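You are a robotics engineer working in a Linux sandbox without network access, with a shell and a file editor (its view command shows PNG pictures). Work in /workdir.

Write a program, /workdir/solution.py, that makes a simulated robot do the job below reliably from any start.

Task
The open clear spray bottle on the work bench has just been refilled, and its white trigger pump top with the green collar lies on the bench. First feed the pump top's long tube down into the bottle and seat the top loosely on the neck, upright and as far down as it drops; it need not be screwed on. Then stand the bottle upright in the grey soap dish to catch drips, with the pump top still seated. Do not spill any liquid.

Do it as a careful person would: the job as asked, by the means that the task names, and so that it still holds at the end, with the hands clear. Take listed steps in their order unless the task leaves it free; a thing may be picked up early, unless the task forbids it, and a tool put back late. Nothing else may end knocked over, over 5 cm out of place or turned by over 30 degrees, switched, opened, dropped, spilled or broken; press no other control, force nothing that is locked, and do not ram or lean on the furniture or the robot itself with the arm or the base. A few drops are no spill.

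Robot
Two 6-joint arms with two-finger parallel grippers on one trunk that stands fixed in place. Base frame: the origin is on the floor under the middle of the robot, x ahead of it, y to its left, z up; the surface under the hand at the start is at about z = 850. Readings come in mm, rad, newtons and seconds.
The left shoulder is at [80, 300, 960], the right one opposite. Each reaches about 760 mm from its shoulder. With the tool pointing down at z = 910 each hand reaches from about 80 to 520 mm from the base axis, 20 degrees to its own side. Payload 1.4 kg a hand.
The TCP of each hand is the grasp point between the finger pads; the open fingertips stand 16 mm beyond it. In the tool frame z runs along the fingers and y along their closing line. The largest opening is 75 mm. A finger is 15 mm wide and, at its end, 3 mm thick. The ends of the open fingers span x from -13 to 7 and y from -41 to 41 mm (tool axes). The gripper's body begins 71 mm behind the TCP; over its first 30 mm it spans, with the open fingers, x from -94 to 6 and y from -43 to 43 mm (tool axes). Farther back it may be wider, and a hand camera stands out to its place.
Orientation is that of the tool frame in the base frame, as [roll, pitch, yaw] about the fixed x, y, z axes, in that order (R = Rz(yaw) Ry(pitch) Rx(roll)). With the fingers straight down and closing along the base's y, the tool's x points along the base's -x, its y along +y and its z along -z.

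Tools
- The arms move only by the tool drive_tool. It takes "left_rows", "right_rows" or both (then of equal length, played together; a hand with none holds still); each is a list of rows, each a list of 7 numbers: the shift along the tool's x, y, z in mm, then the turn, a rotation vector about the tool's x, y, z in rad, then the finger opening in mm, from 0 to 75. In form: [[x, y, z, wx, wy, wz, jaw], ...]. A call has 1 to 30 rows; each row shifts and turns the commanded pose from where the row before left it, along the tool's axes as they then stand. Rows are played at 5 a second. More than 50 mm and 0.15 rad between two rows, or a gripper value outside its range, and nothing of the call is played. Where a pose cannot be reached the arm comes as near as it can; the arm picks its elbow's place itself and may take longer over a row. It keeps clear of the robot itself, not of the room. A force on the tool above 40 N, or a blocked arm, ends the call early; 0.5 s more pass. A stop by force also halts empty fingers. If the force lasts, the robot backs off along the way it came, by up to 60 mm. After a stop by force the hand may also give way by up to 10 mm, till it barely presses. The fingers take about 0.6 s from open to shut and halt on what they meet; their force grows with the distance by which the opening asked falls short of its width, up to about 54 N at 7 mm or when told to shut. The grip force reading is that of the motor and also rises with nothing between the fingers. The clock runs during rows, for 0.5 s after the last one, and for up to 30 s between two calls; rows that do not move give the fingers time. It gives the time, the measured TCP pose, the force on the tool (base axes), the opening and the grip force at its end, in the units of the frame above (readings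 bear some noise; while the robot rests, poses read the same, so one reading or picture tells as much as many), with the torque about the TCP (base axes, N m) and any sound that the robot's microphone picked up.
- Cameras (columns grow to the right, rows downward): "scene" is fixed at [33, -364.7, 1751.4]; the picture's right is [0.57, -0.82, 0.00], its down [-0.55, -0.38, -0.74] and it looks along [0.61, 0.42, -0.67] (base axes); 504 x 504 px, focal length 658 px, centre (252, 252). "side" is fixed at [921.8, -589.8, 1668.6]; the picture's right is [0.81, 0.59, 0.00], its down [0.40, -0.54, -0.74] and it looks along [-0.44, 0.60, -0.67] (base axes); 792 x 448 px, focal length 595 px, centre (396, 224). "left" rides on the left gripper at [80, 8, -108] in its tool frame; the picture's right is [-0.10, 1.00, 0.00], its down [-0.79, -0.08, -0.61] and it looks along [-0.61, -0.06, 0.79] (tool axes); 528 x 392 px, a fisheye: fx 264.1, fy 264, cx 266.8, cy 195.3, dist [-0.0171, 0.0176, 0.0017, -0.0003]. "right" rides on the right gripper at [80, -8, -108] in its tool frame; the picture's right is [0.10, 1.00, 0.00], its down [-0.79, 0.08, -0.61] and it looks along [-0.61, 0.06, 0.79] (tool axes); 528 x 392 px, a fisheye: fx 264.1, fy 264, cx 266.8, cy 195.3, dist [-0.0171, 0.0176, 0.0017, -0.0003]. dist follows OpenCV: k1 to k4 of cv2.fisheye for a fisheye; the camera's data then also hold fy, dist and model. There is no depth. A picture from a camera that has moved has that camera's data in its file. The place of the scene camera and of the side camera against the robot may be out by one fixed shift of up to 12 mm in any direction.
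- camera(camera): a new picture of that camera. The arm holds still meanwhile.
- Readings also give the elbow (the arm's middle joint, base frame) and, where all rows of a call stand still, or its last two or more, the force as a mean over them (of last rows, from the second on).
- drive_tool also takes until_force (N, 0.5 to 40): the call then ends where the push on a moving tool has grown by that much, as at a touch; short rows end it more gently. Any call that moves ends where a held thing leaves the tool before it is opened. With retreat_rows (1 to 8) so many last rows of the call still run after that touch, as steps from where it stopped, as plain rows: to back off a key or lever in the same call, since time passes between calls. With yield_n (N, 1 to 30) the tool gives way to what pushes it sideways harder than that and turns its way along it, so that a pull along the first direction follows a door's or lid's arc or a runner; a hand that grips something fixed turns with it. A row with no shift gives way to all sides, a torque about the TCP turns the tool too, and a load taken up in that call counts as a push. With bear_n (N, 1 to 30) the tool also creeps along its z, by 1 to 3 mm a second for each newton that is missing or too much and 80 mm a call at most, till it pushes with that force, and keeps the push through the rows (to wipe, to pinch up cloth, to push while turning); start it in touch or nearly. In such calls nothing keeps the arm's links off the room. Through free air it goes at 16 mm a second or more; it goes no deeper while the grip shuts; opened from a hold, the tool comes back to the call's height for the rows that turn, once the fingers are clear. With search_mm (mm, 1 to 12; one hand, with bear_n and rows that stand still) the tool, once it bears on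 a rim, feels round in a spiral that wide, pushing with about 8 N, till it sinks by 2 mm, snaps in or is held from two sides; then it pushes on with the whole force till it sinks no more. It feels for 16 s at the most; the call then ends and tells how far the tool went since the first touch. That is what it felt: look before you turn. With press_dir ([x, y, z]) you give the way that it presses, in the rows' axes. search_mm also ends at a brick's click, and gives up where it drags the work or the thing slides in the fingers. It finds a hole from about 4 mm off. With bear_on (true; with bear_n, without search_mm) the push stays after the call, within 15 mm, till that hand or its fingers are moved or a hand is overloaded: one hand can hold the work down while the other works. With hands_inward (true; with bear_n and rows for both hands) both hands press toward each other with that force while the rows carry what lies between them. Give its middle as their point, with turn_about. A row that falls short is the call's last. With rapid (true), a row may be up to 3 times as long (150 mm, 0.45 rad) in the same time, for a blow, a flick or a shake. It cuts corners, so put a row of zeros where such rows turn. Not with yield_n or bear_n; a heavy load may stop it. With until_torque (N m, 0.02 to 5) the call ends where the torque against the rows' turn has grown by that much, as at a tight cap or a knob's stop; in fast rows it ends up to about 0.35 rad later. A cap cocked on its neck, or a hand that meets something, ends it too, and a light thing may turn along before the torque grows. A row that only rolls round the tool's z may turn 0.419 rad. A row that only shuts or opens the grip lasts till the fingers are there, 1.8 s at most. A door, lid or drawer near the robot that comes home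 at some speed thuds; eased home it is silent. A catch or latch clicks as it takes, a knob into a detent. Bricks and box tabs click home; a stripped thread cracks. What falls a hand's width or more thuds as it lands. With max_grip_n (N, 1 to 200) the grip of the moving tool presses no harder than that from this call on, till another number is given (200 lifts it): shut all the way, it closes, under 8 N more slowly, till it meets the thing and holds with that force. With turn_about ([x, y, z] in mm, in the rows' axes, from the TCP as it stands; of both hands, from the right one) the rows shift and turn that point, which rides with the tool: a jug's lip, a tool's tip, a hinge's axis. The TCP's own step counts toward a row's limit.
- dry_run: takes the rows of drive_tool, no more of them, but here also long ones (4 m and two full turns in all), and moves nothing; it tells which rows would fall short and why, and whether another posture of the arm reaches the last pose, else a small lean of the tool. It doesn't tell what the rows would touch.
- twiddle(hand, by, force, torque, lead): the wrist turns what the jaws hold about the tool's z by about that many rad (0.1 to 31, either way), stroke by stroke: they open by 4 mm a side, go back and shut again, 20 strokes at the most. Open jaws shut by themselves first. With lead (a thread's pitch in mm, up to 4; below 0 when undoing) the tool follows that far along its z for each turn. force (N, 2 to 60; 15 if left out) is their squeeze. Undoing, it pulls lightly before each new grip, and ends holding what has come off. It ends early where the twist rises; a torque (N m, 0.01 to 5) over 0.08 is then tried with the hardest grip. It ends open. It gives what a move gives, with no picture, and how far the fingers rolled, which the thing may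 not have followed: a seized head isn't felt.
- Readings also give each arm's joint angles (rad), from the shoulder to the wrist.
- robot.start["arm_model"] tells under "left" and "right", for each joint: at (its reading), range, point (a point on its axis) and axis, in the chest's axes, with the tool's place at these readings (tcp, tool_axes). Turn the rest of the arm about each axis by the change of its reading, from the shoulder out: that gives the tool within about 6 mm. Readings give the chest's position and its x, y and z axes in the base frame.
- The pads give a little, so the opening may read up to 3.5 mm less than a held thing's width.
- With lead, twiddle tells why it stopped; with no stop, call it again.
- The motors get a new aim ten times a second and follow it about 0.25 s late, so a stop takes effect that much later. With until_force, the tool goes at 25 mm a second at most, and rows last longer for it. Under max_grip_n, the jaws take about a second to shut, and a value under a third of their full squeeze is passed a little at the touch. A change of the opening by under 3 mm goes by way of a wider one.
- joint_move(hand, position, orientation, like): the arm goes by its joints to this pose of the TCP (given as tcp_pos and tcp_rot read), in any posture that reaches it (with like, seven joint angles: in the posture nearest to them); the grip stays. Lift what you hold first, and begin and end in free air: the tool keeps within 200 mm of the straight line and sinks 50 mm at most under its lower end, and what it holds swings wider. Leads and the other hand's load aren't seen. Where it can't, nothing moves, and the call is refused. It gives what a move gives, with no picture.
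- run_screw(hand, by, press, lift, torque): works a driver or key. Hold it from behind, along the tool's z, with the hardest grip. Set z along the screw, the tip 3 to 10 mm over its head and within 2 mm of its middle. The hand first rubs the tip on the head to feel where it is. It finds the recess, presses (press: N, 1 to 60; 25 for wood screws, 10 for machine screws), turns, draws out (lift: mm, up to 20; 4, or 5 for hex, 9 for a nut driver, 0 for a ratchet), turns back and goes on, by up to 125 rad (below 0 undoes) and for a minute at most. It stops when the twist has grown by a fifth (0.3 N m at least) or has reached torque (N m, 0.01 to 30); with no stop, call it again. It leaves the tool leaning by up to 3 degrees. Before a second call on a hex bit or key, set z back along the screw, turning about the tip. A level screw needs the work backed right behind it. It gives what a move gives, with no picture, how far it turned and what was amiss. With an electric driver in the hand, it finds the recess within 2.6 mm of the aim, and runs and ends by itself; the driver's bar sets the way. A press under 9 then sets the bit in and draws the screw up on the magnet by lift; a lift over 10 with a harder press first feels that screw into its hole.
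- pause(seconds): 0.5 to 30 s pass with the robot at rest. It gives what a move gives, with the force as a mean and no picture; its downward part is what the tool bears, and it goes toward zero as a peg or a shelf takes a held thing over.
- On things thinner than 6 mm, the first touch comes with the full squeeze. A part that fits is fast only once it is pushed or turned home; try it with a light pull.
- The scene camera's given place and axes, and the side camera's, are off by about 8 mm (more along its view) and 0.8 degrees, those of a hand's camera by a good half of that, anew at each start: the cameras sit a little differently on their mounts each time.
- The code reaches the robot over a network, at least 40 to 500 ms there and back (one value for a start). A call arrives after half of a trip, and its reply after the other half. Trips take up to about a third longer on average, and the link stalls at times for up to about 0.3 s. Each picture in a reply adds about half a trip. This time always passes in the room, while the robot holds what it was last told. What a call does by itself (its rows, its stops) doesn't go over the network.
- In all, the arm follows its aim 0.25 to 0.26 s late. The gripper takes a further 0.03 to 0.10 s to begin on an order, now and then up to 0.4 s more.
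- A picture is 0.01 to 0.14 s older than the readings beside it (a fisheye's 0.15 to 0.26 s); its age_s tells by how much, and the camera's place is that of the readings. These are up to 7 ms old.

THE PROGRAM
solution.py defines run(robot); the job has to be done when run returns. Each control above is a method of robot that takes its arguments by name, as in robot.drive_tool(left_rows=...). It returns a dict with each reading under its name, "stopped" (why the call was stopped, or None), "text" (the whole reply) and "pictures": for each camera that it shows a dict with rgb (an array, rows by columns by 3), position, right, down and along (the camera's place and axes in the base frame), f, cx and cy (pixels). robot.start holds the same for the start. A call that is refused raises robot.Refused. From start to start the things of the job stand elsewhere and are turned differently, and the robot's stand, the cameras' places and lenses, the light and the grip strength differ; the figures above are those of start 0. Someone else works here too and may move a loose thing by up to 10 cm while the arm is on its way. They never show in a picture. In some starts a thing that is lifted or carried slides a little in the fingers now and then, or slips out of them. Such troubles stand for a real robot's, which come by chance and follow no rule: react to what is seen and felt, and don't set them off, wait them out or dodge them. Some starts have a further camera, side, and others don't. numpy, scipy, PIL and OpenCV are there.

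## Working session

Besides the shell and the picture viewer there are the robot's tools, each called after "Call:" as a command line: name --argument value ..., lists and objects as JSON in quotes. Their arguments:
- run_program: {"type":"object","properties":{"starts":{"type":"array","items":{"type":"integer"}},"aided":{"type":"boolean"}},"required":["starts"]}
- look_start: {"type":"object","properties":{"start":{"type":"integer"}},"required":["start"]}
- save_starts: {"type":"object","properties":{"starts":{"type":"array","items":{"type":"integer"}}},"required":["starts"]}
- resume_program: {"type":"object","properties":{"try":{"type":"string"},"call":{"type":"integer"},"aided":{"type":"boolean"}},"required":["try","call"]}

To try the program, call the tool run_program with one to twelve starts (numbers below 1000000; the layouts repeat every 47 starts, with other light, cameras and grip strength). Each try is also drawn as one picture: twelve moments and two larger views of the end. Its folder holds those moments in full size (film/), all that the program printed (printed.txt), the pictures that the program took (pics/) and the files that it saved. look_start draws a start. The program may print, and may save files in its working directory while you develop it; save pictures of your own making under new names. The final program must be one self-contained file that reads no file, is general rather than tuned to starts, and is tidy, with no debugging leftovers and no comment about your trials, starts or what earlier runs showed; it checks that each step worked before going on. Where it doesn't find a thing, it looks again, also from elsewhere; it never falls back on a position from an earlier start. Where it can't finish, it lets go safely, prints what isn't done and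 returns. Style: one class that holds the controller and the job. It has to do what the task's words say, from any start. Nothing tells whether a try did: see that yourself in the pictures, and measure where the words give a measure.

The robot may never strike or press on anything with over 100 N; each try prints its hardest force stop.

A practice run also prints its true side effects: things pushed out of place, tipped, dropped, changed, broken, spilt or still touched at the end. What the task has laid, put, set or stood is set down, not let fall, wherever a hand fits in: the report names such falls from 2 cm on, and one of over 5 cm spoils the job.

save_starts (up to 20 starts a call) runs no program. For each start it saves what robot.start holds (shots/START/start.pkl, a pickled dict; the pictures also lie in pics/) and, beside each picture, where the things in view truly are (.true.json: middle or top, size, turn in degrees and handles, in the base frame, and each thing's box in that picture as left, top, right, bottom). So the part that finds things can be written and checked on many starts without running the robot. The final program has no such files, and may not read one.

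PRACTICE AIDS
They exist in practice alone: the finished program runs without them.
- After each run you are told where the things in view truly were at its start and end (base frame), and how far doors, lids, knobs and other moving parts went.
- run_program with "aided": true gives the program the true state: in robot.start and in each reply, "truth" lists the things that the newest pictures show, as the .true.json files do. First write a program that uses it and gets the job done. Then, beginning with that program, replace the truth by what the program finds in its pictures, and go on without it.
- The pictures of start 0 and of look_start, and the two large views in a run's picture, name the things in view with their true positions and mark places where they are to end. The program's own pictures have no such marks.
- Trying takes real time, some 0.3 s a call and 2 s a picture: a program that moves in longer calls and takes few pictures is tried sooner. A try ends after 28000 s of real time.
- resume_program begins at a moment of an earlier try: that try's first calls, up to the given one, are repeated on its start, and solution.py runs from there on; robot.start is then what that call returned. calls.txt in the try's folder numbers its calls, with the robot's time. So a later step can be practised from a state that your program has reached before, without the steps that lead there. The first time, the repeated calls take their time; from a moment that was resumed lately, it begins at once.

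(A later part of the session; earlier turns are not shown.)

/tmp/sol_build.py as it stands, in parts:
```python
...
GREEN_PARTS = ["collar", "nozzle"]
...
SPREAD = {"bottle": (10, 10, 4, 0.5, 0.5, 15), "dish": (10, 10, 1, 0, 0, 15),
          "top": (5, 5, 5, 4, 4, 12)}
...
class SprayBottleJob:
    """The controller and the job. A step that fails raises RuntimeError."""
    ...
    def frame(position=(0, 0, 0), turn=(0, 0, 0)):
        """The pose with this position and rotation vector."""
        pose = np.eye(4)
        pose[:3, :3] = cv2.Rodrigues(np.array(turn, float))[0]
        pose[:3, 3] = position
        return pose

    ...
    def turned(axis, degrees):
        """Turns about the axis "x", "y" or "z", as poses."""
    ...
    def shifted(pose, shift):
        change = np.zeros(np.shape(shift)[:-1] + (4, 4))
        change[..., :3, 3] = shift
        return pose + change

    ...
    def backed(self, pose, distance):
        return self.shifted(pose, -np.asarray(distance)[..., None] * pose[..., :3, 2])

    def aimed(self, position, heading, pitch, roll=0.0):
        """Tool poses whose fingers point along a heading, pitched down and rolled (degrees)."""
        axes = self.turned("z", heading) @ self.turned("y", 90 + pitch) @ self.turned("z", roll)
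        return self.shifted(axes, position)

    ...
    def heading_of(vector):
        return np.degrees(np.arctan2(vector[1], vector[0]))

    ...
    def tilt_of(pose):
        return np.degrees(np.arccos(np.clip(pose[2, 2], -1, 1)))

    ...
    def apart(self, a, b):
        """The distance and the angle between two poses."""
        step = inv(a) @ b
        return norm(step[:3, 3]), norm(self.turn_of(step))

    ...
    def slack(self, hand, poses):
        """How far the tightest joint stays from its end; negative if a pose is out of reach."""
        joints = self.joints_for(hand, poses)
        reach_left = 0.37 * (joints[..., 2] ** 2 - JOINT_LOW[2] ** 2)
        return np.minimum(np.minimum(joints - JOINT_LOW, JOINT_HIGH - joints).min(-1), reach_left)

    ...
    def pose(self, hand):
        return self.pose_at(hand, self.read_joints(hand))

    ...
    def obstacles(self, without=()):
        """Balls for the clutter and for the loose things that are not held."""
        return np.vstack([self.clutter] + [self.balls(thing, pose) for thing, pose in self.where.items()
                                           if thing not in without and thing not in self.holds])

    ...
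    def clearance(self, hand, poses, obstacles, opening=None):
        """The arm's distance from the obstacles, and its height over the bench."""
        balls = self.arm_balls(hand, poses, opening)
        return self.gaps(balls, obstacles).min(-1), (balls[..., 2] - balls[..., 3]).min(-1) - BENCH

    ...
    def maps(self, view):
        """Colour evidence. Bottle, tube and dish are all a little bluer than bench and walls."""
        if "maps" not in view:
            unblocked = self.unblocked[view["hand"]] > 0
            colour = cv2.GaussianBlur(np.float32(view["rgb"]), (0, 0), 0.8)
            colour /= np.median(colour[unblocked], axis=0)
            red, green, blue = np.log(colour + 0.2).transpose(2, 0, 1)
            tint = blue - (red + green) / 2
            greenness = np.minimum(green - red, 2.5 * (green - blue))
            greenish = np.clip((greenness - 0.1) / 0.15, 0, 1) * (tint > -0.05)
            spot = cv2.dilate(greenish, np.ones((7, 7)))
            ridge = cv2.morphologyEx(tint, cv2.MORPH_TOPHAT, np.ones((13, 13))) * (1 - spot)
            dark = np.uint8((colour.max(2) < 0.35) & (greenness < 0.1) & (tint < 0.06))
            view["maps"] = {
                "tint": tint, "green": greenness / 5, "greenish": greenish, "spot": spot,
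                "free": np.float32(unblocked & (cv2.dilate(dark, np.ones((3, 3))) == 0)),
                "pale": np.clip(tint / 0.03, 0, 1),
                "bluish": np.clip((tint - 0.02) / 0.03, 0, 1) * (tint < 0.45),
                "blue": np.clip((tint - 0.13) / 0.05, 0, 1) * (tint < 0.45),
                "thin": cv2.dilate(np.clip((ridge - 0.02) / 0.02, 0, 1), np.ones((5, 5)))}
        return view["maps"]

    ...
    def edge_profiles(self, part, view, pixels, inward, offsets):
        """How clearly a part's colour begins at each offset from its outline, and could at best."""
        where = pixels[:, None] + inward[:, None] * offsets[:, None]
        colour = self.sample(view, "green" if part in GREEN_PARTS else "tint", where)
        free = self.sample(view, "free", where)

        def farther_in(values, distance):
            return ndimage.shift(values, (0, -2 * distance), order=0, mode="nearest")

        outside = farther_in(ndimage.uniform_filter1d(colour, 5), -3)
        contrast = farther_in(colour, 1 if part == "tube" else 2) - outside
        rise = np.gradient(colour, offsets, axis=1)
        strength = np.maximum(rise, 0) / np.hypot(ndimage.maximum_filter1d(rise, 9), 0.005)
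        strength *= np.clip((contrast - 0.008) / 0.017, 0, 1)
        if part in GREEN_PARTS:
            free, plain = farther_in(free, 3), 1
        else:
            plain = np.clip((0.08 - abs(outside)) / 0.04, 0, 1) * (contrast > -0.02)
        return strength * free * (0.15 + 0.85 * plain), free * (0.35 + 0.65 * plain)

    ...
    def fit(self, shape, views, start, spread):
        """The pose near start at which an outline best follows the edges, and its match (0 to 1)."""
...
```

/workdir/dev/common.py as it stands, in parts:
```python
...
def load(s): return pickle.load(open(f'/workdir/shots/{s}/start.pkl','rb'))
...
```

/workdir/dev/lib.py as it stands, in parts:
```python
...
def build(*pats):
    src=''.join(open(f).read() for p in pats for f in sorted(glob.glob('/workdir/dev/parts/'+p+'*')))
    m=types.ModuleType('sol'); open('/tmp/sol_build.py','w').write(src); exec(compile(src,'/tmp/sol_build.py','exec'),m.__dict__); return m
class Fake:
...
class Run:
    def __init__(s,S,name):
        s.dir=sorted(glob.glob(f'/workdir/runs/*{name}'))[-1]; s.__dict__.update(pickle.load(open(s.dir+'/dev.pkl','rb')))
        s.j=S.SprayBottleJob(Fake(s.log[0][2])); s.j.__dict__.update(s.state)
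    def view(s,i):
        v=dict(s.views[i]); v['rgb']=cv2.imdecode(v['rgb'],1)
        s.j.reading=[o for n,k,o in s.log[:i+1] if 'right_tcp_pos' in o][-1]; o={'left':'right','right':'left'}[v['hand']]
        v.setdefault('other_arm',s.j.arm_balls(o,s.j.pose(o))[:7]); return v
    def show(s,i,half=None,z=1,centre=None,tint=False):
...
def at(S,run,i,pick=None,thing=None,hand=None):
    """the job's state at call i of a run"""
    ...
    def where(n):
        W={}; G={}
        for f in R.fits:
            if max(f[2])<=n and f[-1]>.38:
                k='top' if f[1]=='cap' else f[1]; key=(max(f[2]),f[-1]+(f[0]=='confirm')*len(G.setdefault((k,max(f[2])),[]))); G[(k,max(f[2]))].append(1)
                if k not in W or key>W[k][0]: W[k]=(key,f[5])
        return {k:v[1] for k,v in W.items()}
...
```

View /tmp/a.png

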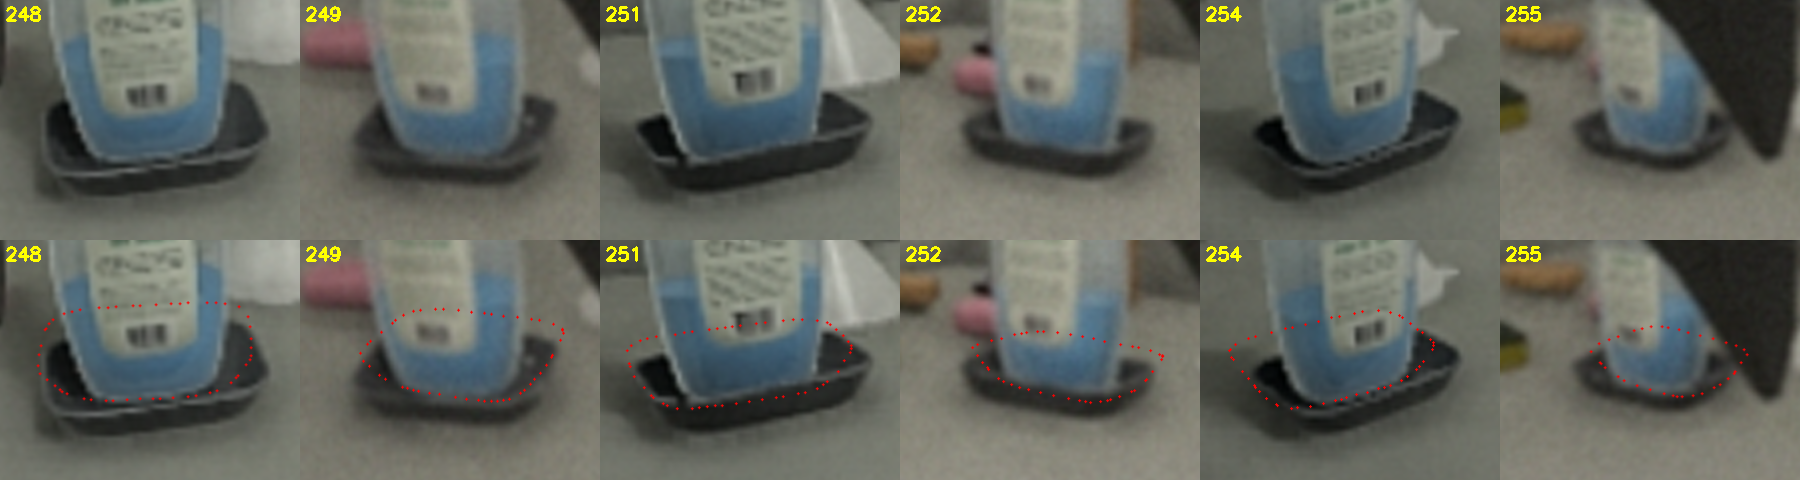

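```bash
cd /workdir/dev; cat > t40.py <<'E'
# refit all logged dish fits with variants of the dish's map
from lib import *
import sys
from numpy.linalg import inv,norm
src=''.join(open(f).read() for p in '1234' for f in sorted(glob.glob('/workdir/dev/parts/'+p+'*')))
def variant(k,outside):
    s=src.replace('"green" if part in GREEN_PARTS else "tint"','"green" if part in GREEN_PARTS else "dusky" if part=="dish" else "tint"')
    s=s.replace('"tint": tint,','"tint": tint, "dusky": tint - %f*(green-0.18),'%k)
    if outside: s=s.replace('''        return strength * free * (0.15''','''        if part=="dish": free=farther_in(free,-3)
        return strength * free * (0.15''')
    m=types.ModuleType('s'); exec(s,m.__dict__); return m
VS={'old':variant(0,0),'k0o':variant(0,1),'k05o':variant(.05,1),'k1o':variant(.1,1),'k15o':variant(.15,1)}
res=[]
runs=[d for d in sorted(glob.glob('/workdir/runs/0[23][145]_*')) if os.path.exists(d+'/dev.pkl') and '031' not in d][int(sys.argv[1])::2]
for d in runs:
    R=Run(VS['old'],d.split('/')[-1]); seen=set(); J={n:S.SprayBottleJob(Fake(R.log[0][2])) for n,S in VS.items()}
    for j in J.values(): j.__dict__.update(R.state)
    for f in R.fits:
        if f[1]!='dish' or max(f[2]) in seen or len(seen)>13: continue
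        seen.add(max(f[2])); V=[R.view(i) for i in f[2]]; G=V[-1]['true']['dish']; B=V[-1]['true']['bottle']
        if G is None or B is None: continue
        r=np.random.default_rng(max(f[2])); st=R.j.shifted(G@R.j.turned('z',r.normal(0,3)),np.r_[r.normal(0,3,2),-1.5])
        kind=f[0]+('IN' if norm((G-B)[:2,3])<30 else ''); row={}
        ph=R.j.shifted(st,np.r_[70*np.cos(a:=r.uniform(0,6.3)),70*np.sin(a),0]) if 'IN' in kind or r.random()<.5 else R.j.frame((*B[:2,3],850),(0,0,np.radians(R.j.heading_of(B[:3,0]))))
        for n,j in J.items():
            j.where={'bottle':B}; W=[{k:x for k,x in v.items() if k!='maps'} for v in V]
            T,q=j.fit('dish',W,st,VS[n].SPREAD['dish']); P,qp=j.fit('dish',W,ph,VS[n].SPREAD['dish'])
            row[n]=(norm((T-G)[:2,3]),abs((j.heading_of(T[:3,0])-j.heading_of(G[:3,0])+90)%180-90),q,qp if norm((P-ph)[:2,3])<24 and j.apart(P,ph)[1]<.35 else 0,qp if norm((P-G)[:2,3])>15 else 0)
        res.append((d.split('/')[-1],max(f[2]),kind,row))
pickle.dump(res,open(f'/tmp/t40_{sys.argv[1]}.pkl','wb'))
E
cat > t41.py <<'E'
import pickle,numpy as np
np.set_printoptions(suppress=True,precision=2,linewidth=200)
res=sum((pickle.load(open(f'/tmp/t40_{i}.pkl','rb')) for i in (0,1)),[])
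for kind in sorted({r[2] for r in res}):
    for n in res[0][3]:
        A=np.array([r[3][n] for r in res if r[2]==kind]); P=lambda a,p:np.percentile(a,p)
        print(kind,len(A),n,'err',P(A[:,0],[50,90,100]).round(1),'ang',P(A[:,1],[50,90,100]).round(1),'q',P(A[:,2],[0,10,50]),'phantom',P(A[:,3],[90,100]),P(A[:,4],[90,100]))
E
export OMP_NUM_THREADS=1 OPENBLAS_NUM_THREADS=1; time (python3 t40.py 0 & python3 t40.py 1; wait); python3 t41.py
```

```text
confirm 49 old err [ 2.4  9.4 13.6] ang [0.8 3.  6.1] q [0.   0.74 0.82] phantom [0.31 0.49] [0.33 0.71]
confirm 49 k0o err [ 2.2  9.2 12.3] ang [0.8 4.1 5.6] q [0.   0.58 0.77] phantom [0.25 0.45] [0.31 0.8 ]
confirm 49 k05o err [2.6 4.8 8.2] ang [0.9 4.  8.2] q [0.   0.75 0.81] phantom [0.3  0.37] [0.35 0.81]
confirm 49 k1o err [ 3.9 10.9 12.6] ang [2.2 4.9 9.2] q [0.   0.7  0.81] phantom [0.41 0.5 ] [0.48 0.75]
confirm 49 k15o err [ 5.6 13.6 19. ] ang [ 2.3  8.7 15. ] q [0.   0.66 0.77] phantom [0.42 0.61] [0.56 0.73]
confirmIN 48 old err [ 4.4  9.1 14.8] ang [2.  6.3 8.5] q [0.54 0.62 0.72] phantom [0.25 0.36] [0.25 0.36]
confirmIN 48 k0o err [ 3.5  7.4 11.8] ang [1.7 4.3 6.9] q [0.37 0.51 0.67] phantom [0.25 0.31] [0.25 0.31]
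confirmIN 48 k05o err [ 3.   5.4 11.1] ang [1.1 3.9 4.9] q [0.52 0.64 0.75] phantom [0.24 0.37] [0.3  0.38]
confirmIN 48 k1o err [ 4.4 11.5 14.5] ang [ 2.1  5.3 10.1] q [0.58 0.65 0.76] phantom [0.33 0.48] [0.37 0.6 ]
confirmIN 48 k15o err [ 8.8 15.9 18.3] ang [ 4.  12.9 17.4] q [0.54 0.6  0.7 ] phantom [0.34 0.51] [0.47 0.71]
locate 149 old err [1.8 3.1 5.2] ang [0.8 2.1 3.5] q [0.66 0.74 0.82] phantom [0.33 0.45] [0.35 0.46]
locate 149 k0o err [1.6 2.6 6. ] ang [0.8 1.8 3.4] q [0.6  0.69 0.79] phantom [0.33 0.45] [0.36 0.45]
locate 149 k05o err [2.2 3.8 6.6] ang [0.6 1.3 3.2] q [0.69 0.78 0.87] phantom [0.37 0.46] [0.42 0.58]
locate 149 k1o err [3.1 4.7 7.1] ang [0.7 1.9 3.1] q [0.68 0.8  0.88] phantom [0.4  0.47] [0.45 0.6 ]
locate 149 k15o err [ 4.7  7.  13. ] ang [1.2 2.9 5.5] q [0.68 0.76 0.85] phantom [0.4 0.5] [0.52 0.8 ]
locateIN 46 old err [ 3.   6.3 22.3] ang [1.5 4.7 9.4] q [0.48 0.62 0.68] phantom [0.17 0.28] [0.23 0.28]
locateIN 46 k0o err [1.6 2.7 5. ] ang [1.  2.4 3.5] q [0.56 0.6  0.68] phantom [0.11 0.26] [0.25 0.33]
locateIN 46 k05o err [1.9 3.  4.3] ang [0.9 2.  2.8] q [0.64 0.74 0.79] phantom [0.13 0.22] [0.36 0.48]
locateIN 46 k1o err [2.8 4.6 6.6] ang [1.  2.3 2.8] q [0.7  0.75 0.8 ] phantom [0.12 0.26] [0.36 0.57]
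locateIN 46 k15o err [ 4.8  7.2 10.6] ang [1.8 5.  9.3] q [0.68 0.71 0.75] phantom [0.16 0.41] [0.63 0.67]
real	3m29.756s
user	5m37.445s
sys	0m2.132s
```

```bash
cd /workdir/dev; cat > /tmp/p9.py <<'E'
from lib import *
from numpy.linalg import inv
np.set_printoptions(suppress=True,precision=2,linewidth=200)
S=build('1','2','3','4')
for run,i in (('034_start1186',213),('034_start1108',130),('034_start1108',223)):
    R,j=at(S,run,i); g=inv(j.where['top'])@j.pose('right'); print(run,i,'spin %.0f pitch %.0f'%(j.heading_of(g[:3,2]),j.tilt_of(g)-90),'xaxis',g[:3,0],g[:3,3])
R,j=at(S,'034_start1186',238); P=j.where['top']; print(P)
for spin in (66,74,82,90,98,106,114):
  for flip in (0,):
    row=[]
    for pitch in range(-32,41,8):
        for sg in (1,-1):
            T=P@j.backed(j.aimed(np.zeros(3),sg*spin,pitch,flip),3)
            if T[2,2]<0: row.append('%5.2f/%5.2f/%3.0f'%(j.slack('right',T),j.slack('right',j.backed(T,70)),j.clearance('right',T,j.obstacles(['top']),56)[1]))
    print(spin,*row)
ims=[]
for i in (211,212,217,218):
    ims.append(R.show(i,half=70,z=3,centre=P[:3,3]))
cv2.imwrite('/tmp/a.png',np.hstack(ims)[...,::-1])
E
PYTHONPATH=.:$PYTHONPATH python3 /tmp/p9.py
```

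```text
034_start1186 213 spin -81 pitch 17 xaxis [-0.04  0.29 -0.96] [ 1.97 15.82 -1.82]
034_start1108 130 spin -89 pitch 16 xaxis [ 0.   -0.28  0.96] [ 1.6   0.57 -0.35]
034_start1108 223 spin -90 pitch 0 xaxis [ 0.  0. -1.] [ 1.18  3.72 -0.27]
[[   0.98    0.06   -0.18  598.38]
 [  -0.18   -0.13   -0.98 -183.67]
 [  -0.08    0.99   -0.11  865.39]
 [   0.      0.      0.      1.  ]]
66 -0.20/-0.22/ -6 -0.02/-0.20/ -7  0.04/ 0.00/ -7  0.10/ 0.08/ -7  0.15/ 0.15/ -7  0.19/ 0.21/ -7  0.22/ 0.26/ -7  0.24/ 0.31/ -7  0.26/ 0.36/ -7  0.27/ 0.40/-21
74 -0.20/-0.30/ -2 -0.20/-0.22/ -3 -0.20/-0.20/ -3  0.06/-0.10/ -3  0.13/ 0.08/ -3  0.19/ 0.16/ -3  0.23/ 0.22/ -3  0.26/ 0.27/ -3  0.28/ 0.30/ -3  0.28/ 0.31/-17
82 -0.27/-0.38/  2 -0.20/-0.31/  1 -0.20/-0.25/  1 -0.20/-0.20/  1 -0.20/-0.20/  1  0.01/-0.20/  1  0.06/-0.05/  1  0.11/ 0.05/  1  0.14/ 0.09/  1  0.17/ 0.12/-12
90 -0.36/-0.46/  1 -0.30/-0.40/  0 -0.24/-0.35/  0 -0.20/-0.30/ -0 -0.20/-0.26/ -0 -0.20/-0.23/ -0 -0.20/-0.20/ -0 -0.20/-0.20/  0 -0.20/-0.20/  0  0.02/-0.20/-13
98 -0.44/-0.54/ -3 -0.39/-0.48/ -4 -0.34/-0.44/ -4 -0.30/-0.40/ -4 -0.26/-0.37/ -4 -0.23/-0.34/ -4 -0.20/-0.31/ -4 -0.20/-0.29/ -4 -0.20/-0.27/ -4 -0.20/-0.25/-18
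106 -0.53/-0.61/ -7 -0.49/-0.57/ -7 -0.45/-0.53/ -8 -0.41/-0.50/ -8 -0.38/-0.47/ -8 -0.34/-0.45/ -8 -0.31/-0.43/ -8 -0.28/-0.41/ -8 -0.25/-0.39/ -9 -0.22/-0.38/-22
114 -0.62/-0.69/-11 -0.58/-0.65/-11 -0.54/-0.62/-11 -0.51/-0.59/-11 -0.49/-0.57/-11 -0.46/-0.55/-11 -0.44/-0.54/-11 -0.41/-0.52/-11 -0.39/-0.51/-14 -0.36/-0.51/-27
```

View /tmp/a.png

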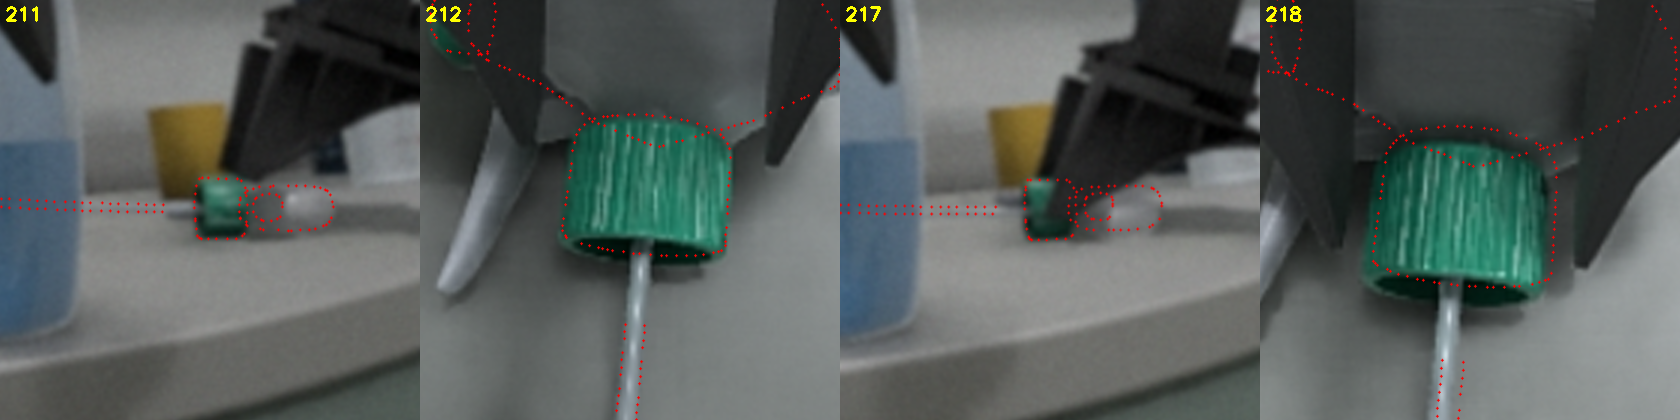

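```bash
cd /workdir/dev; cat mk.sh; cat ed.py; wc -l parts/*; cat parts/10_head.py parts/12_shapes.py parts/20_arm.py
```

```text
#!/bin/bash
cd /workdir/dev
if [ "$1" = final ]; then cat parts/* > ../solution.py; else cat parts/* devwrap.py > ../solution.py; fi
python3 -c "import ast;ast.parse(open('/workdir/solution.py').read())"; wc -l ../solution.py
import glob
def rep(a,b):
    hits=[f for f in glob.glob('/workdir/dev/parts/*') if a in open(f).read()]
    assert len(hits)==1 and open(hits[0]).read().count(a)==1,(hits,a[:70])
    s=open(hits[0]).read(); open(hits[0],'w').write(s.replace(a,b))
def method(name,text):
    """replace a whole method (text may hold several, or be empty)"""
    import re
    for f in glob.glob('/workdir/dev/parts/*'):
        s=open(f).read(); m=re.search(r'(    @staticmethod\n)?    def %s\(.*\n(?:        .*\n|\n(?=        ))*'%name,s)
        if m:
            t=text.strip('\n'); open(f,'w').write(s[:m.start()]+t+'\n'+s[m.end():] if t else s[:m.start()-1]+s[m.end():]); return
    raise KeyError(name)
   50 parts/10_head.py
   81 parts/12_shapes.py
  162 parts/20_arm.py
  180 parts/24_move.py
  134 parts/28_cal.py
  325 parts/30_see.py
  159 parts/40_plan.py
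  382 parts/45_job.py
    4 parts/49_run.py
 1477 total
"""Seat a trigger pump top on its spray bottle, then stand the bottle in the soap dish.

Poses are 4 x 4 matrices in the base frame, in mm. A "read" pose is what the motors
report; all other poses are true ones, corrected by a calibration from the hand cameras.
A "hold" is the pose of a thing in the tool frame.
"""
from collections import namedtuple
from functools import cache

import cv2
import numpy as np
from numpy.linalg import inv, norm
from scipy import ndimage
from scipy.spatial import KDTree
from scipy.spatial.distance import cdist
from scipy.spatial.transform import Rotation

BENCH = 850.0
UP = np.array([0.0, 0.0, 1.0])
SIDE = {"left": 1.0, "right": -1.0}
OTHER = {"left": "right", "right": "left"}

# The arm: links from the shoulder to the wrist's motor, the wrist in the tool frame, and for each
# joint the range that is used, its stiffness (N m per rad) and how far friction makes it trail.
LINKS = np.array([264.0, 252.3, 74.0, 65.0])
WRIST = np.array([-44.0, 0.0, -166.4])
JOINT_LOW = np.array([-1.4, -0.65, 0.2, -1.29, -1.53, -2.06])
JOINT_HIGH = np.array([1.4, 2.05, 2.6, 1.77, 1.53, 2.06])
STIFFNESS = np.array([80.0, 80.0, 80.0, 10.0, 10.0, 10.0])
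FRICTION = np.radians([0.2, 0.5, 0.4, 0.4, 0.35, 0.3])
FINGERTIPS = np.array([[6.2, -39.2, 16.0], [6.2, 39.2, 16.0]])
OPEN = 75.0
GRIP_FORCE = 18.0
LONG_LEAD = 38.0
STANDOFF = 70.0
HOVER = 30.0
CARRY_HEIGHTS = np.array([15.0, 42.0, 70.0, 110.0, 160.0])
Plan = namedtuple("Plan", "thing hand grip goal cost")

# Places of the right camera, mirrored for the left: position, heading, pitch and roll.
CALIBRATION_LOOKS = [
    ((220, -440, 1100), 20, 42, 0), ((200, -430, 1250), 5, 40, -40),
    ((170, -300, 1270), 20, 34, 0), ((250, -250, 1300), 15, 25, 50),
    ((260, -170, 1200), 25, 45, 40), ((230, -130, 1080), -15, 35, 0),
    ((220, -220, 1130), 10, 35, -50)]
SURVEY_LOOKS = [
    ((240, -135, 1170), 0, 58, 0), ((210, -260, 1050), 12, 42, 0), ((210, -410, 1160), 22, 54, 0)]
FURTHER_LOOKS = [
    ((230, -320, 1200), -22, 56, 0), ((200, -150, 1120), 0, 76, 0),
    ((320, -180, 1290), 10, 54, 0), ((200, -400, 1120), 10, 74, 0)]

# Heights on the bottle, in the dish and on the pump top, whose origin is the middle of its
# collar, with the nozzle toward +x. SEATED is that origin's height on the bottle.
WAIST, RIM, SEATED = 171.0, 238.0, 233.0
DISH_FLOOR = 9.0
COLLAR_EDGE, TUBE_TIP = -11.5, -217.0
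FULL_DEPTH = RIM - SEATED - TUBE_TIP
# How the top rests on its nozzle and on either side: height, pitch and roll.
TOP_RESTS = [(49, -11, 0), (18, 6, 90), (18, 6, -90)]
WEIGHT = {"bottle": 2.6, "top": 0.3}
WIDTH = {"bottle": 42.5, "top": 32.0}
OPENING = {"bottle": OPEN, "top": 56.0}

# Each part is a stack of rings: height, half length, half width, squareness, shift along x.
# The head and the nozzle are stacked along x and shifted along z instead.
RINGS = {
    "body": [(0, 33.6, 19.6, 3, 0), (5, 36.3, 20.5, 3.2, 0), (40, 42.8, 21.5, 3.4, 0),
             (80, 47.2, 23.5, 3.3, 0), (110, 45.8, 26, 2.8, 0), (130, 42.8, 25.4, 2.7, 0),
             (145, 34.8, 23.6, 2.4, 0), (160, 22.3, 21.3, 2, 0)],
    "waist": [(160, 21.6, 21.6, 2, 0), (182, 22.2, 22.2, 2, 0), (194, 21.6, 21.6, 2, 0),
              (201, 20.2, 20.2, 2, 0), (207, 17.6, 17.6, 2, 0), (211, 14.4, 14.4, 2, 0)],
    "neck": [(216, 13.7, 13.7, 2, 0), (236, 14.1, 14.1, 2, 0)],
    "dish": [(0.5, 46, 28.5, 4, 0), (8, 53, 35.6, 4.3, 0), (22.3, 61, 44, 4.5, 0)],
    "collar": [(-10.7, 16.9, 16.9, 2, 0), (10, 16.7, 16.7, 2, 0), (12, 15.6, 15.6, 2, 0)],
    "tube": [(-217, 2.4, 2.4, 2, 6), (-170, 2.4, 2.4, 2, 2.4), (-110, 2.2, 2.2, 2, 0),
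             (-28, 2, 2, 2, 0)],
    "head": [(-39.5, 5, 6, 2.5, 31), (-32, 13.5, 9.5, 3, 37), (-21, 20, 12, 3, 38),
             (0, 23, 12.3, 3, 34), (15, 19, 12, 3, 35.6), (28, 14, 10.7, 3, 39),
             (44, 9.5, 10, 3, 41)],
    "nozzle": [(45, 8.5, 8.5, 3, 41), (54, 7.7, 7.7, 3, 41), (57, 4.3, 4.3, 2.5, 41)]}
CLOSED_ENDS = {"body": (1, 0), "waist": (0, 0), "neck": (0, 0), "tube": (1, 0)}
# The shapes that are fitted to pictures, and what each part counts toward a match.
SHAPES = {"bottle": {"body": 1, "waist": 0.5, "neck": 0.3}, "dish": {"dish": 1},
          "top": {"collar": 1, "tube": 1, "head": 0.2, "nozzle": 0.2},
          "cap": {"collar": 1, "head": 0.3, "nozzle": 0.3}}
GREEN_PARTS = ["collar", "nozzle"]
# The round stretches of bottle and top: a map, the span of its values, the heights and the rings.
ROUND = {"bottle": ("tint", (-0.03, 0.08), range(185, 236), RINGS["waist"] + RINGS["neck"]),
         "top": ("green", (0, 0.06), range(-16, -3), RINGS["collar"])}

# For a first search: points of each thing, the map that they are looked up in, and a weight.
CIRCLE = np.array([(np.cos(a), np.sin(a), 0) for a in np.arange(8) * np.pi / 4])
PROBES = {
    "bottle": [(np.outer([135, 160, 180, 200, 215], UP), "bluish", 1),
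               (CIRCLE * 22 + 15 * UP, "blue", 1)],
    "dish": [(CIRCLE * 35 + 15 * UP, "bluish", 1.2), (CIRCLE * 35 + 15 * UP, "blue", -0.7),
             (CIRCLE * 90 + 15 * UP, "bluish", -1)],
    "top": [(np.vstack([np.eye(3), -np.eye(3)]) * 10, "greenish", 1)],
    "tube": [(np.outer(np.arange(-205, -30, 15), UP), "thin", 1)],
    "head": [([(52, 0, 41)], "spot", 1), ([(-28, 0, 38), (20, 0, 42), (36, 0, 40)], "pale", 1)]}

# The doubt about a pose that is searched for, refined or held: mm along the base's axes and
# degrees about its own. A held thing may also have pivoted (degrees) or slid down (mm).
SPREAD = {"bottle": (10, 10, 4, 0.5, 0.5, 15), "dish": (10, 10, 1, 0, 0, 15),
          "top": (5, 5, 5, 4, 4, 12)}
FINE_SPREAD = {"bottle": (4, 4, 1, 0.1, 0.1, 2), "dish": (4, 4, 0.4, 0, 0, 5),
               "top": (2, 2, 2, 1, 1, 1.5)}
HOLD_SPREAD = {"bottle": (3, 3, 5, 2, 2, 2), "top": (4, 4, 4, 2, 4, 4), "cap": (3, 3, 3, 0.3, 1, 2)}
PIVOTS = [0, 12, -12, 25, -25, 40, -40, 55, -55, 70, -70, 85, -85]
SLIDES, SLIDE_SPREAD = [0, 10, 30, 50], (12, 12, 8, 4, 4, 6)
FAIR_MATCH, CLEAR_MATCH = 0.38, 0.62
# How far off an unmoved thing may seem, and how far round it colours are not taken for clutter.
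STRAY = {"bottle": 12, "dish": 24, "top": 12}
SHADOW = {"bottle": 70, "dish": 20, "top": 25}

# For keeping clear: balls (x, y, z, radius) that cover the hand, one finger and the things.
BALLS = {
    "hand": [(x, y, -88, 26) for x in (-18, -70) for y in (-20, 20)]
    + [(-44, 0, -128, 33), (10, 0, -113, 12), (40, 0, -113, 12), (77, 0, -111, 20)],
    "finger": [(-1, 2, 8, 8), (-8, 4, -10, 13), (-10, 7, -34, 16), (-34, 6, -34, 13),
               (-12, 11, -58, 18), (-45, 10, -56, 18), (-80, 6, -66, 15)],
    "bottle": [(x, 0, z, 28) for x in (-22, 22) for z in (28, 60, 92, 124)]
    + [(0, 0, 160, 25), (0, 0, 190, 24), (0, 0, 223, 17)],
    "dish": [(x, y, 0, 26) for x in (-40, 0, 40) for y in (-22, 22)],
    "top": [(0, 0, 0, 19), (-19, 0, 38, 21), (14, 0, 38, 19), (45, 0, 41, 13), (34, 0, 10, 8),
            (41, 0, -14, 8)] + [(0, 0, z, 5) for z in range(-214, -20, 20)]}
# The forearm's balls: their centres as blends of the arm's points, and their radii.
FOREARM = np.vstack([np.linspace((1, 0, 0, 0), (0, 1, 0, 0), 6), (0, 0, 1, 0), (0, 0, 0, 1)])
FOREARM_RADII = [60, 56, 50, 45, 42, 45, 42, 42]


class SprayBottleJob:
    """The controller and the job. A step that fails raises RuntimeError."""

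    def __init__(self, robot):
        self.robot = robot
        self.reading = robot.start
        self.command = {hand: self.read_pose(hand) for hand in SIDE}
        self.jaw = {hand: OPEN for hand in SIDE}
        self.load = {hand: 0.0 for hand in SIDE}
        self.start_joints = {hand: self.read_joints(hand) for hand in SIDE}
        self.joint_error = {hand: np.zeros(6) for hand in SIDE}
        self.base_error = {hand: np.zeros(3) for hand in SIDE}
        self.mount_error = {hand: np.eye(4) for hand in SIDE}
        self.unblocked = {}
        self.random = np.random.default_rng(0)
        self.surfaces = {part: self.surface(part) for part in RINGS}
        self.where = {}
        self.bench_edge = 0.0
        self.clutter = np.zeros((0, 4))
        self.holder = self.held = self.grip = self.taken_from = None
        self.holds = {}
        self.way_out = {}
        self.setbacks = 0

    # ---------------------------------------------------------------- geometry

    @staticmethod
    def frame(position=(0, 0, 0), turn=(0, 0, 0)):
        """The pose with this position and rotation vector."""
        pose = np.eye(4)
        pose[:3, :3] = cv2.Rodrigues(np.array(turn, float))[0]
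        pose[:3, 3] = position
        return pose

    @staticmethod
    def turned(axis, degrees):
        """Turns about the axis "x", "y" or "z", as poses."""
        a, b = {"x": (1, 2), "y": (2, 0), "z": (0, 1)}[axis]
        angle = np.radians(degrees)
        pose = np.zeros(np.shape(angle) + (4, 4)) + np.eye(4)
        pose[..., a, a] = pose[..., b, b] = np.cos(angle)
        pose[..., b, a], pose[..., a, b] = np.sin(angle), -np.sin(angle)
        return pose

    @staticmethod
    def shifted(pose, shift):
        change = np.zeros(np.shape(shift)[:-1] + (4, 4))
        change[..., :3, 3] = shift
        return pose + change

    def raised(self, pose, height):
        return self.shifted(pose, np.multiply.outer(height, UP))

    def backed(self, pose, distance):
        return self.shifted(pose, -np.asarray(distance)[..., None] * pose[..., :3, 2])

    def aimed(self, position, heading, pitch, roll=0.0):
        """Tool poses whose fingers point along a heading, pitched down and rolled (degrees)."""
        axes = self.turned("z", heading) @ self.turned("y", 90 + pitch) @ self.turned("z", roll)
        return self.shifted(axes, position)

    @staticmethod
    def placed(pose, points):
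        return np.asarray(points, float) @ pose[:3, :3].T + pose[:3, 3]

    @staticmethod
    def turn_of(pose):
        return Rotation.from_matrix(pose[:3, :3]).as_rotvec()

    @staticmethod
    def heading_of(vector):
        return np.degrees(np.arctan2(vector[1], vector[0]))

    @staticmethod
    def tilt_of(pose):
        return np.degrees(np.arccos(np.clip(pose[2, 2], -1, 1)))

    @staticmethod
    def combinations(*choices):
        """One array for each list of choices; together they run through all combinations."""
        return np.reshape(np.meshgrid(*choices), (len(choices), -1))

    def apart(self, a, b):
        """The distance and the angle between two poses."""
        step = inv(a) @ b
        return norm(step[:3, 3]), norm(self.turn_of(step))

    # -------------------------------------------------------------- kinematics

    @staticmethod
    def arm_root(hand):
        return np.array([60.0, 300.0 * SIDE[hand], 960.0])

    def joints(self, hand, read):
        """Joint angles of read poses; out of reach, the elbow comes out straight."""
        x, y, z = np.moveaxis(read[..., :3, :] @ np.r_[WRIST, 1] - self.arm_root(hand), -1, 0)
        swing = np.arctan2(y, x)
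        axes = self.turned("z", -np.degrees(swing)) @ read
        lean = (np.arctan2(axes[..., 0, 2], axes[..., 2, 2]) + 1) % (2 * np.pi) - 1
        upper, fore, last = LINKS[:3]
        out, rise = np.hypot(x, y) - 20 - last * np.sin(lean), z - last * np.cos(lean)
        cosine = np.clip((out**2 + rise**2 - upper**2 - fore**2) / (2 * upper * fore), -1, 1)
        elbow = np.arccos(cosine)
        shoulder = np.arctan2(out, rise) - np.arctan2(fore * np.sin(elbow), upper + fore * cosine)
        return np.stack([swing, shoulder, elbow, lean - shoulder - elbow,
                         np.arcsin(np.clip(axes[..., 1, 2], -1, 1)),
                         np.arctan2(axes[..., 1, 0], axes[..., 1, 1])], axis=-1)

    def arm_points(self, hand, joints):
        """The elbow, the joint after it, the wrist and the motor that stands off the wrist."""
        swing, leans = joints[..., :1], np.insert(joints[..., 1:4], 3, -np.pi / 2, -1).cumsum(-1)
        out, rise = 20 + np.cumsum(LINKS * np.sin(leans), -1), np.cumsum(LINKS * np.cos(leans), -1)
        return self.arm_root(hand) + np.stack([out * np.cos(swing), out * np.sin(swing), rise], -1)

    def forward(self, hand, joints):
        """The read pose of these joint angles."""
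        swing, shoulder, elbow, bend, sway, roll = np.moveaxis(np.degrees(joints), -1, 0)
        axes = (self.turned("z", swing) @ self.turned("y", shoulder + elbow + bend)
                @ self.turned("x", -sway) @ self.turned("z", roll))
        wrist = self.arm_points(hand, joints)[..., 2, :]
        return self.shifted(axes, wrist - axes[..., :3, :3] @ WRIST)

    def pose_at(self, hand, joints):
        """The true pose at these read joint angles."""
        return self.shifted(self.forward(hand, joints + self.joint_error[hand]),
                            self.base_error[hand])

    def joints_for(self, hand, pose):
        """The read joint angles at which the tool truly has this pose."""
        return (self.joints(hand, self.shifted(pose, -self.base_error[hand]))
                - self.joint_error[hand])

    def slack(self, hand, poses):
        """How far the tightest joint stays from its end; negative if a pose is out of reach."""
        joints = self.joints_for(hand, poses)
        reach_left = 0.37 * (joints[..., 2] ** 2 - JOINT_LOW[2] ** 2)
        return np.minimum(np.minimum(joints - JOINT_LOW, JOINT_HIGH - joints).min(-1), reach_left)

    def read_pose(self, hand):
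        turn = Rotation.from_euler("xyz", self.reading[hand + "_tcp_rot"]).as_rotvec()
        return self.frame(self.reading[hand + "_tcp_pos"], turn)

    def read_joints(self, hand):
        return self.joints(hand, self.read_pose(hand))

    def pose(self, hand):
        return self.pose_at(hand, self.read_joints(hand))

    def gap(self, hand):
        return self.reading[hand + "_finger_gap"]

    def bearing(self, hand, pose):
        return self.heading_of(pose[:3, 3] - self.arm_root(hand))

    def eye_pose(self, hand, eye, heading, pitch, roll=0.0):
        """The tool pose that puts the hand's camera at this place."""
        return self.aimed(eye, heading, pitch, roll) @ self.frame((-80, -8 * SIDE[hand], 108))

    def mirrored_look(self, hand, look):
        (x, y, z), heading, pitch, roll = look
        sign = -SIDE[hand]
        return self.eye_pose(hand, (x, sign * y, z), sign * heading, pitch, sign * roll)
```

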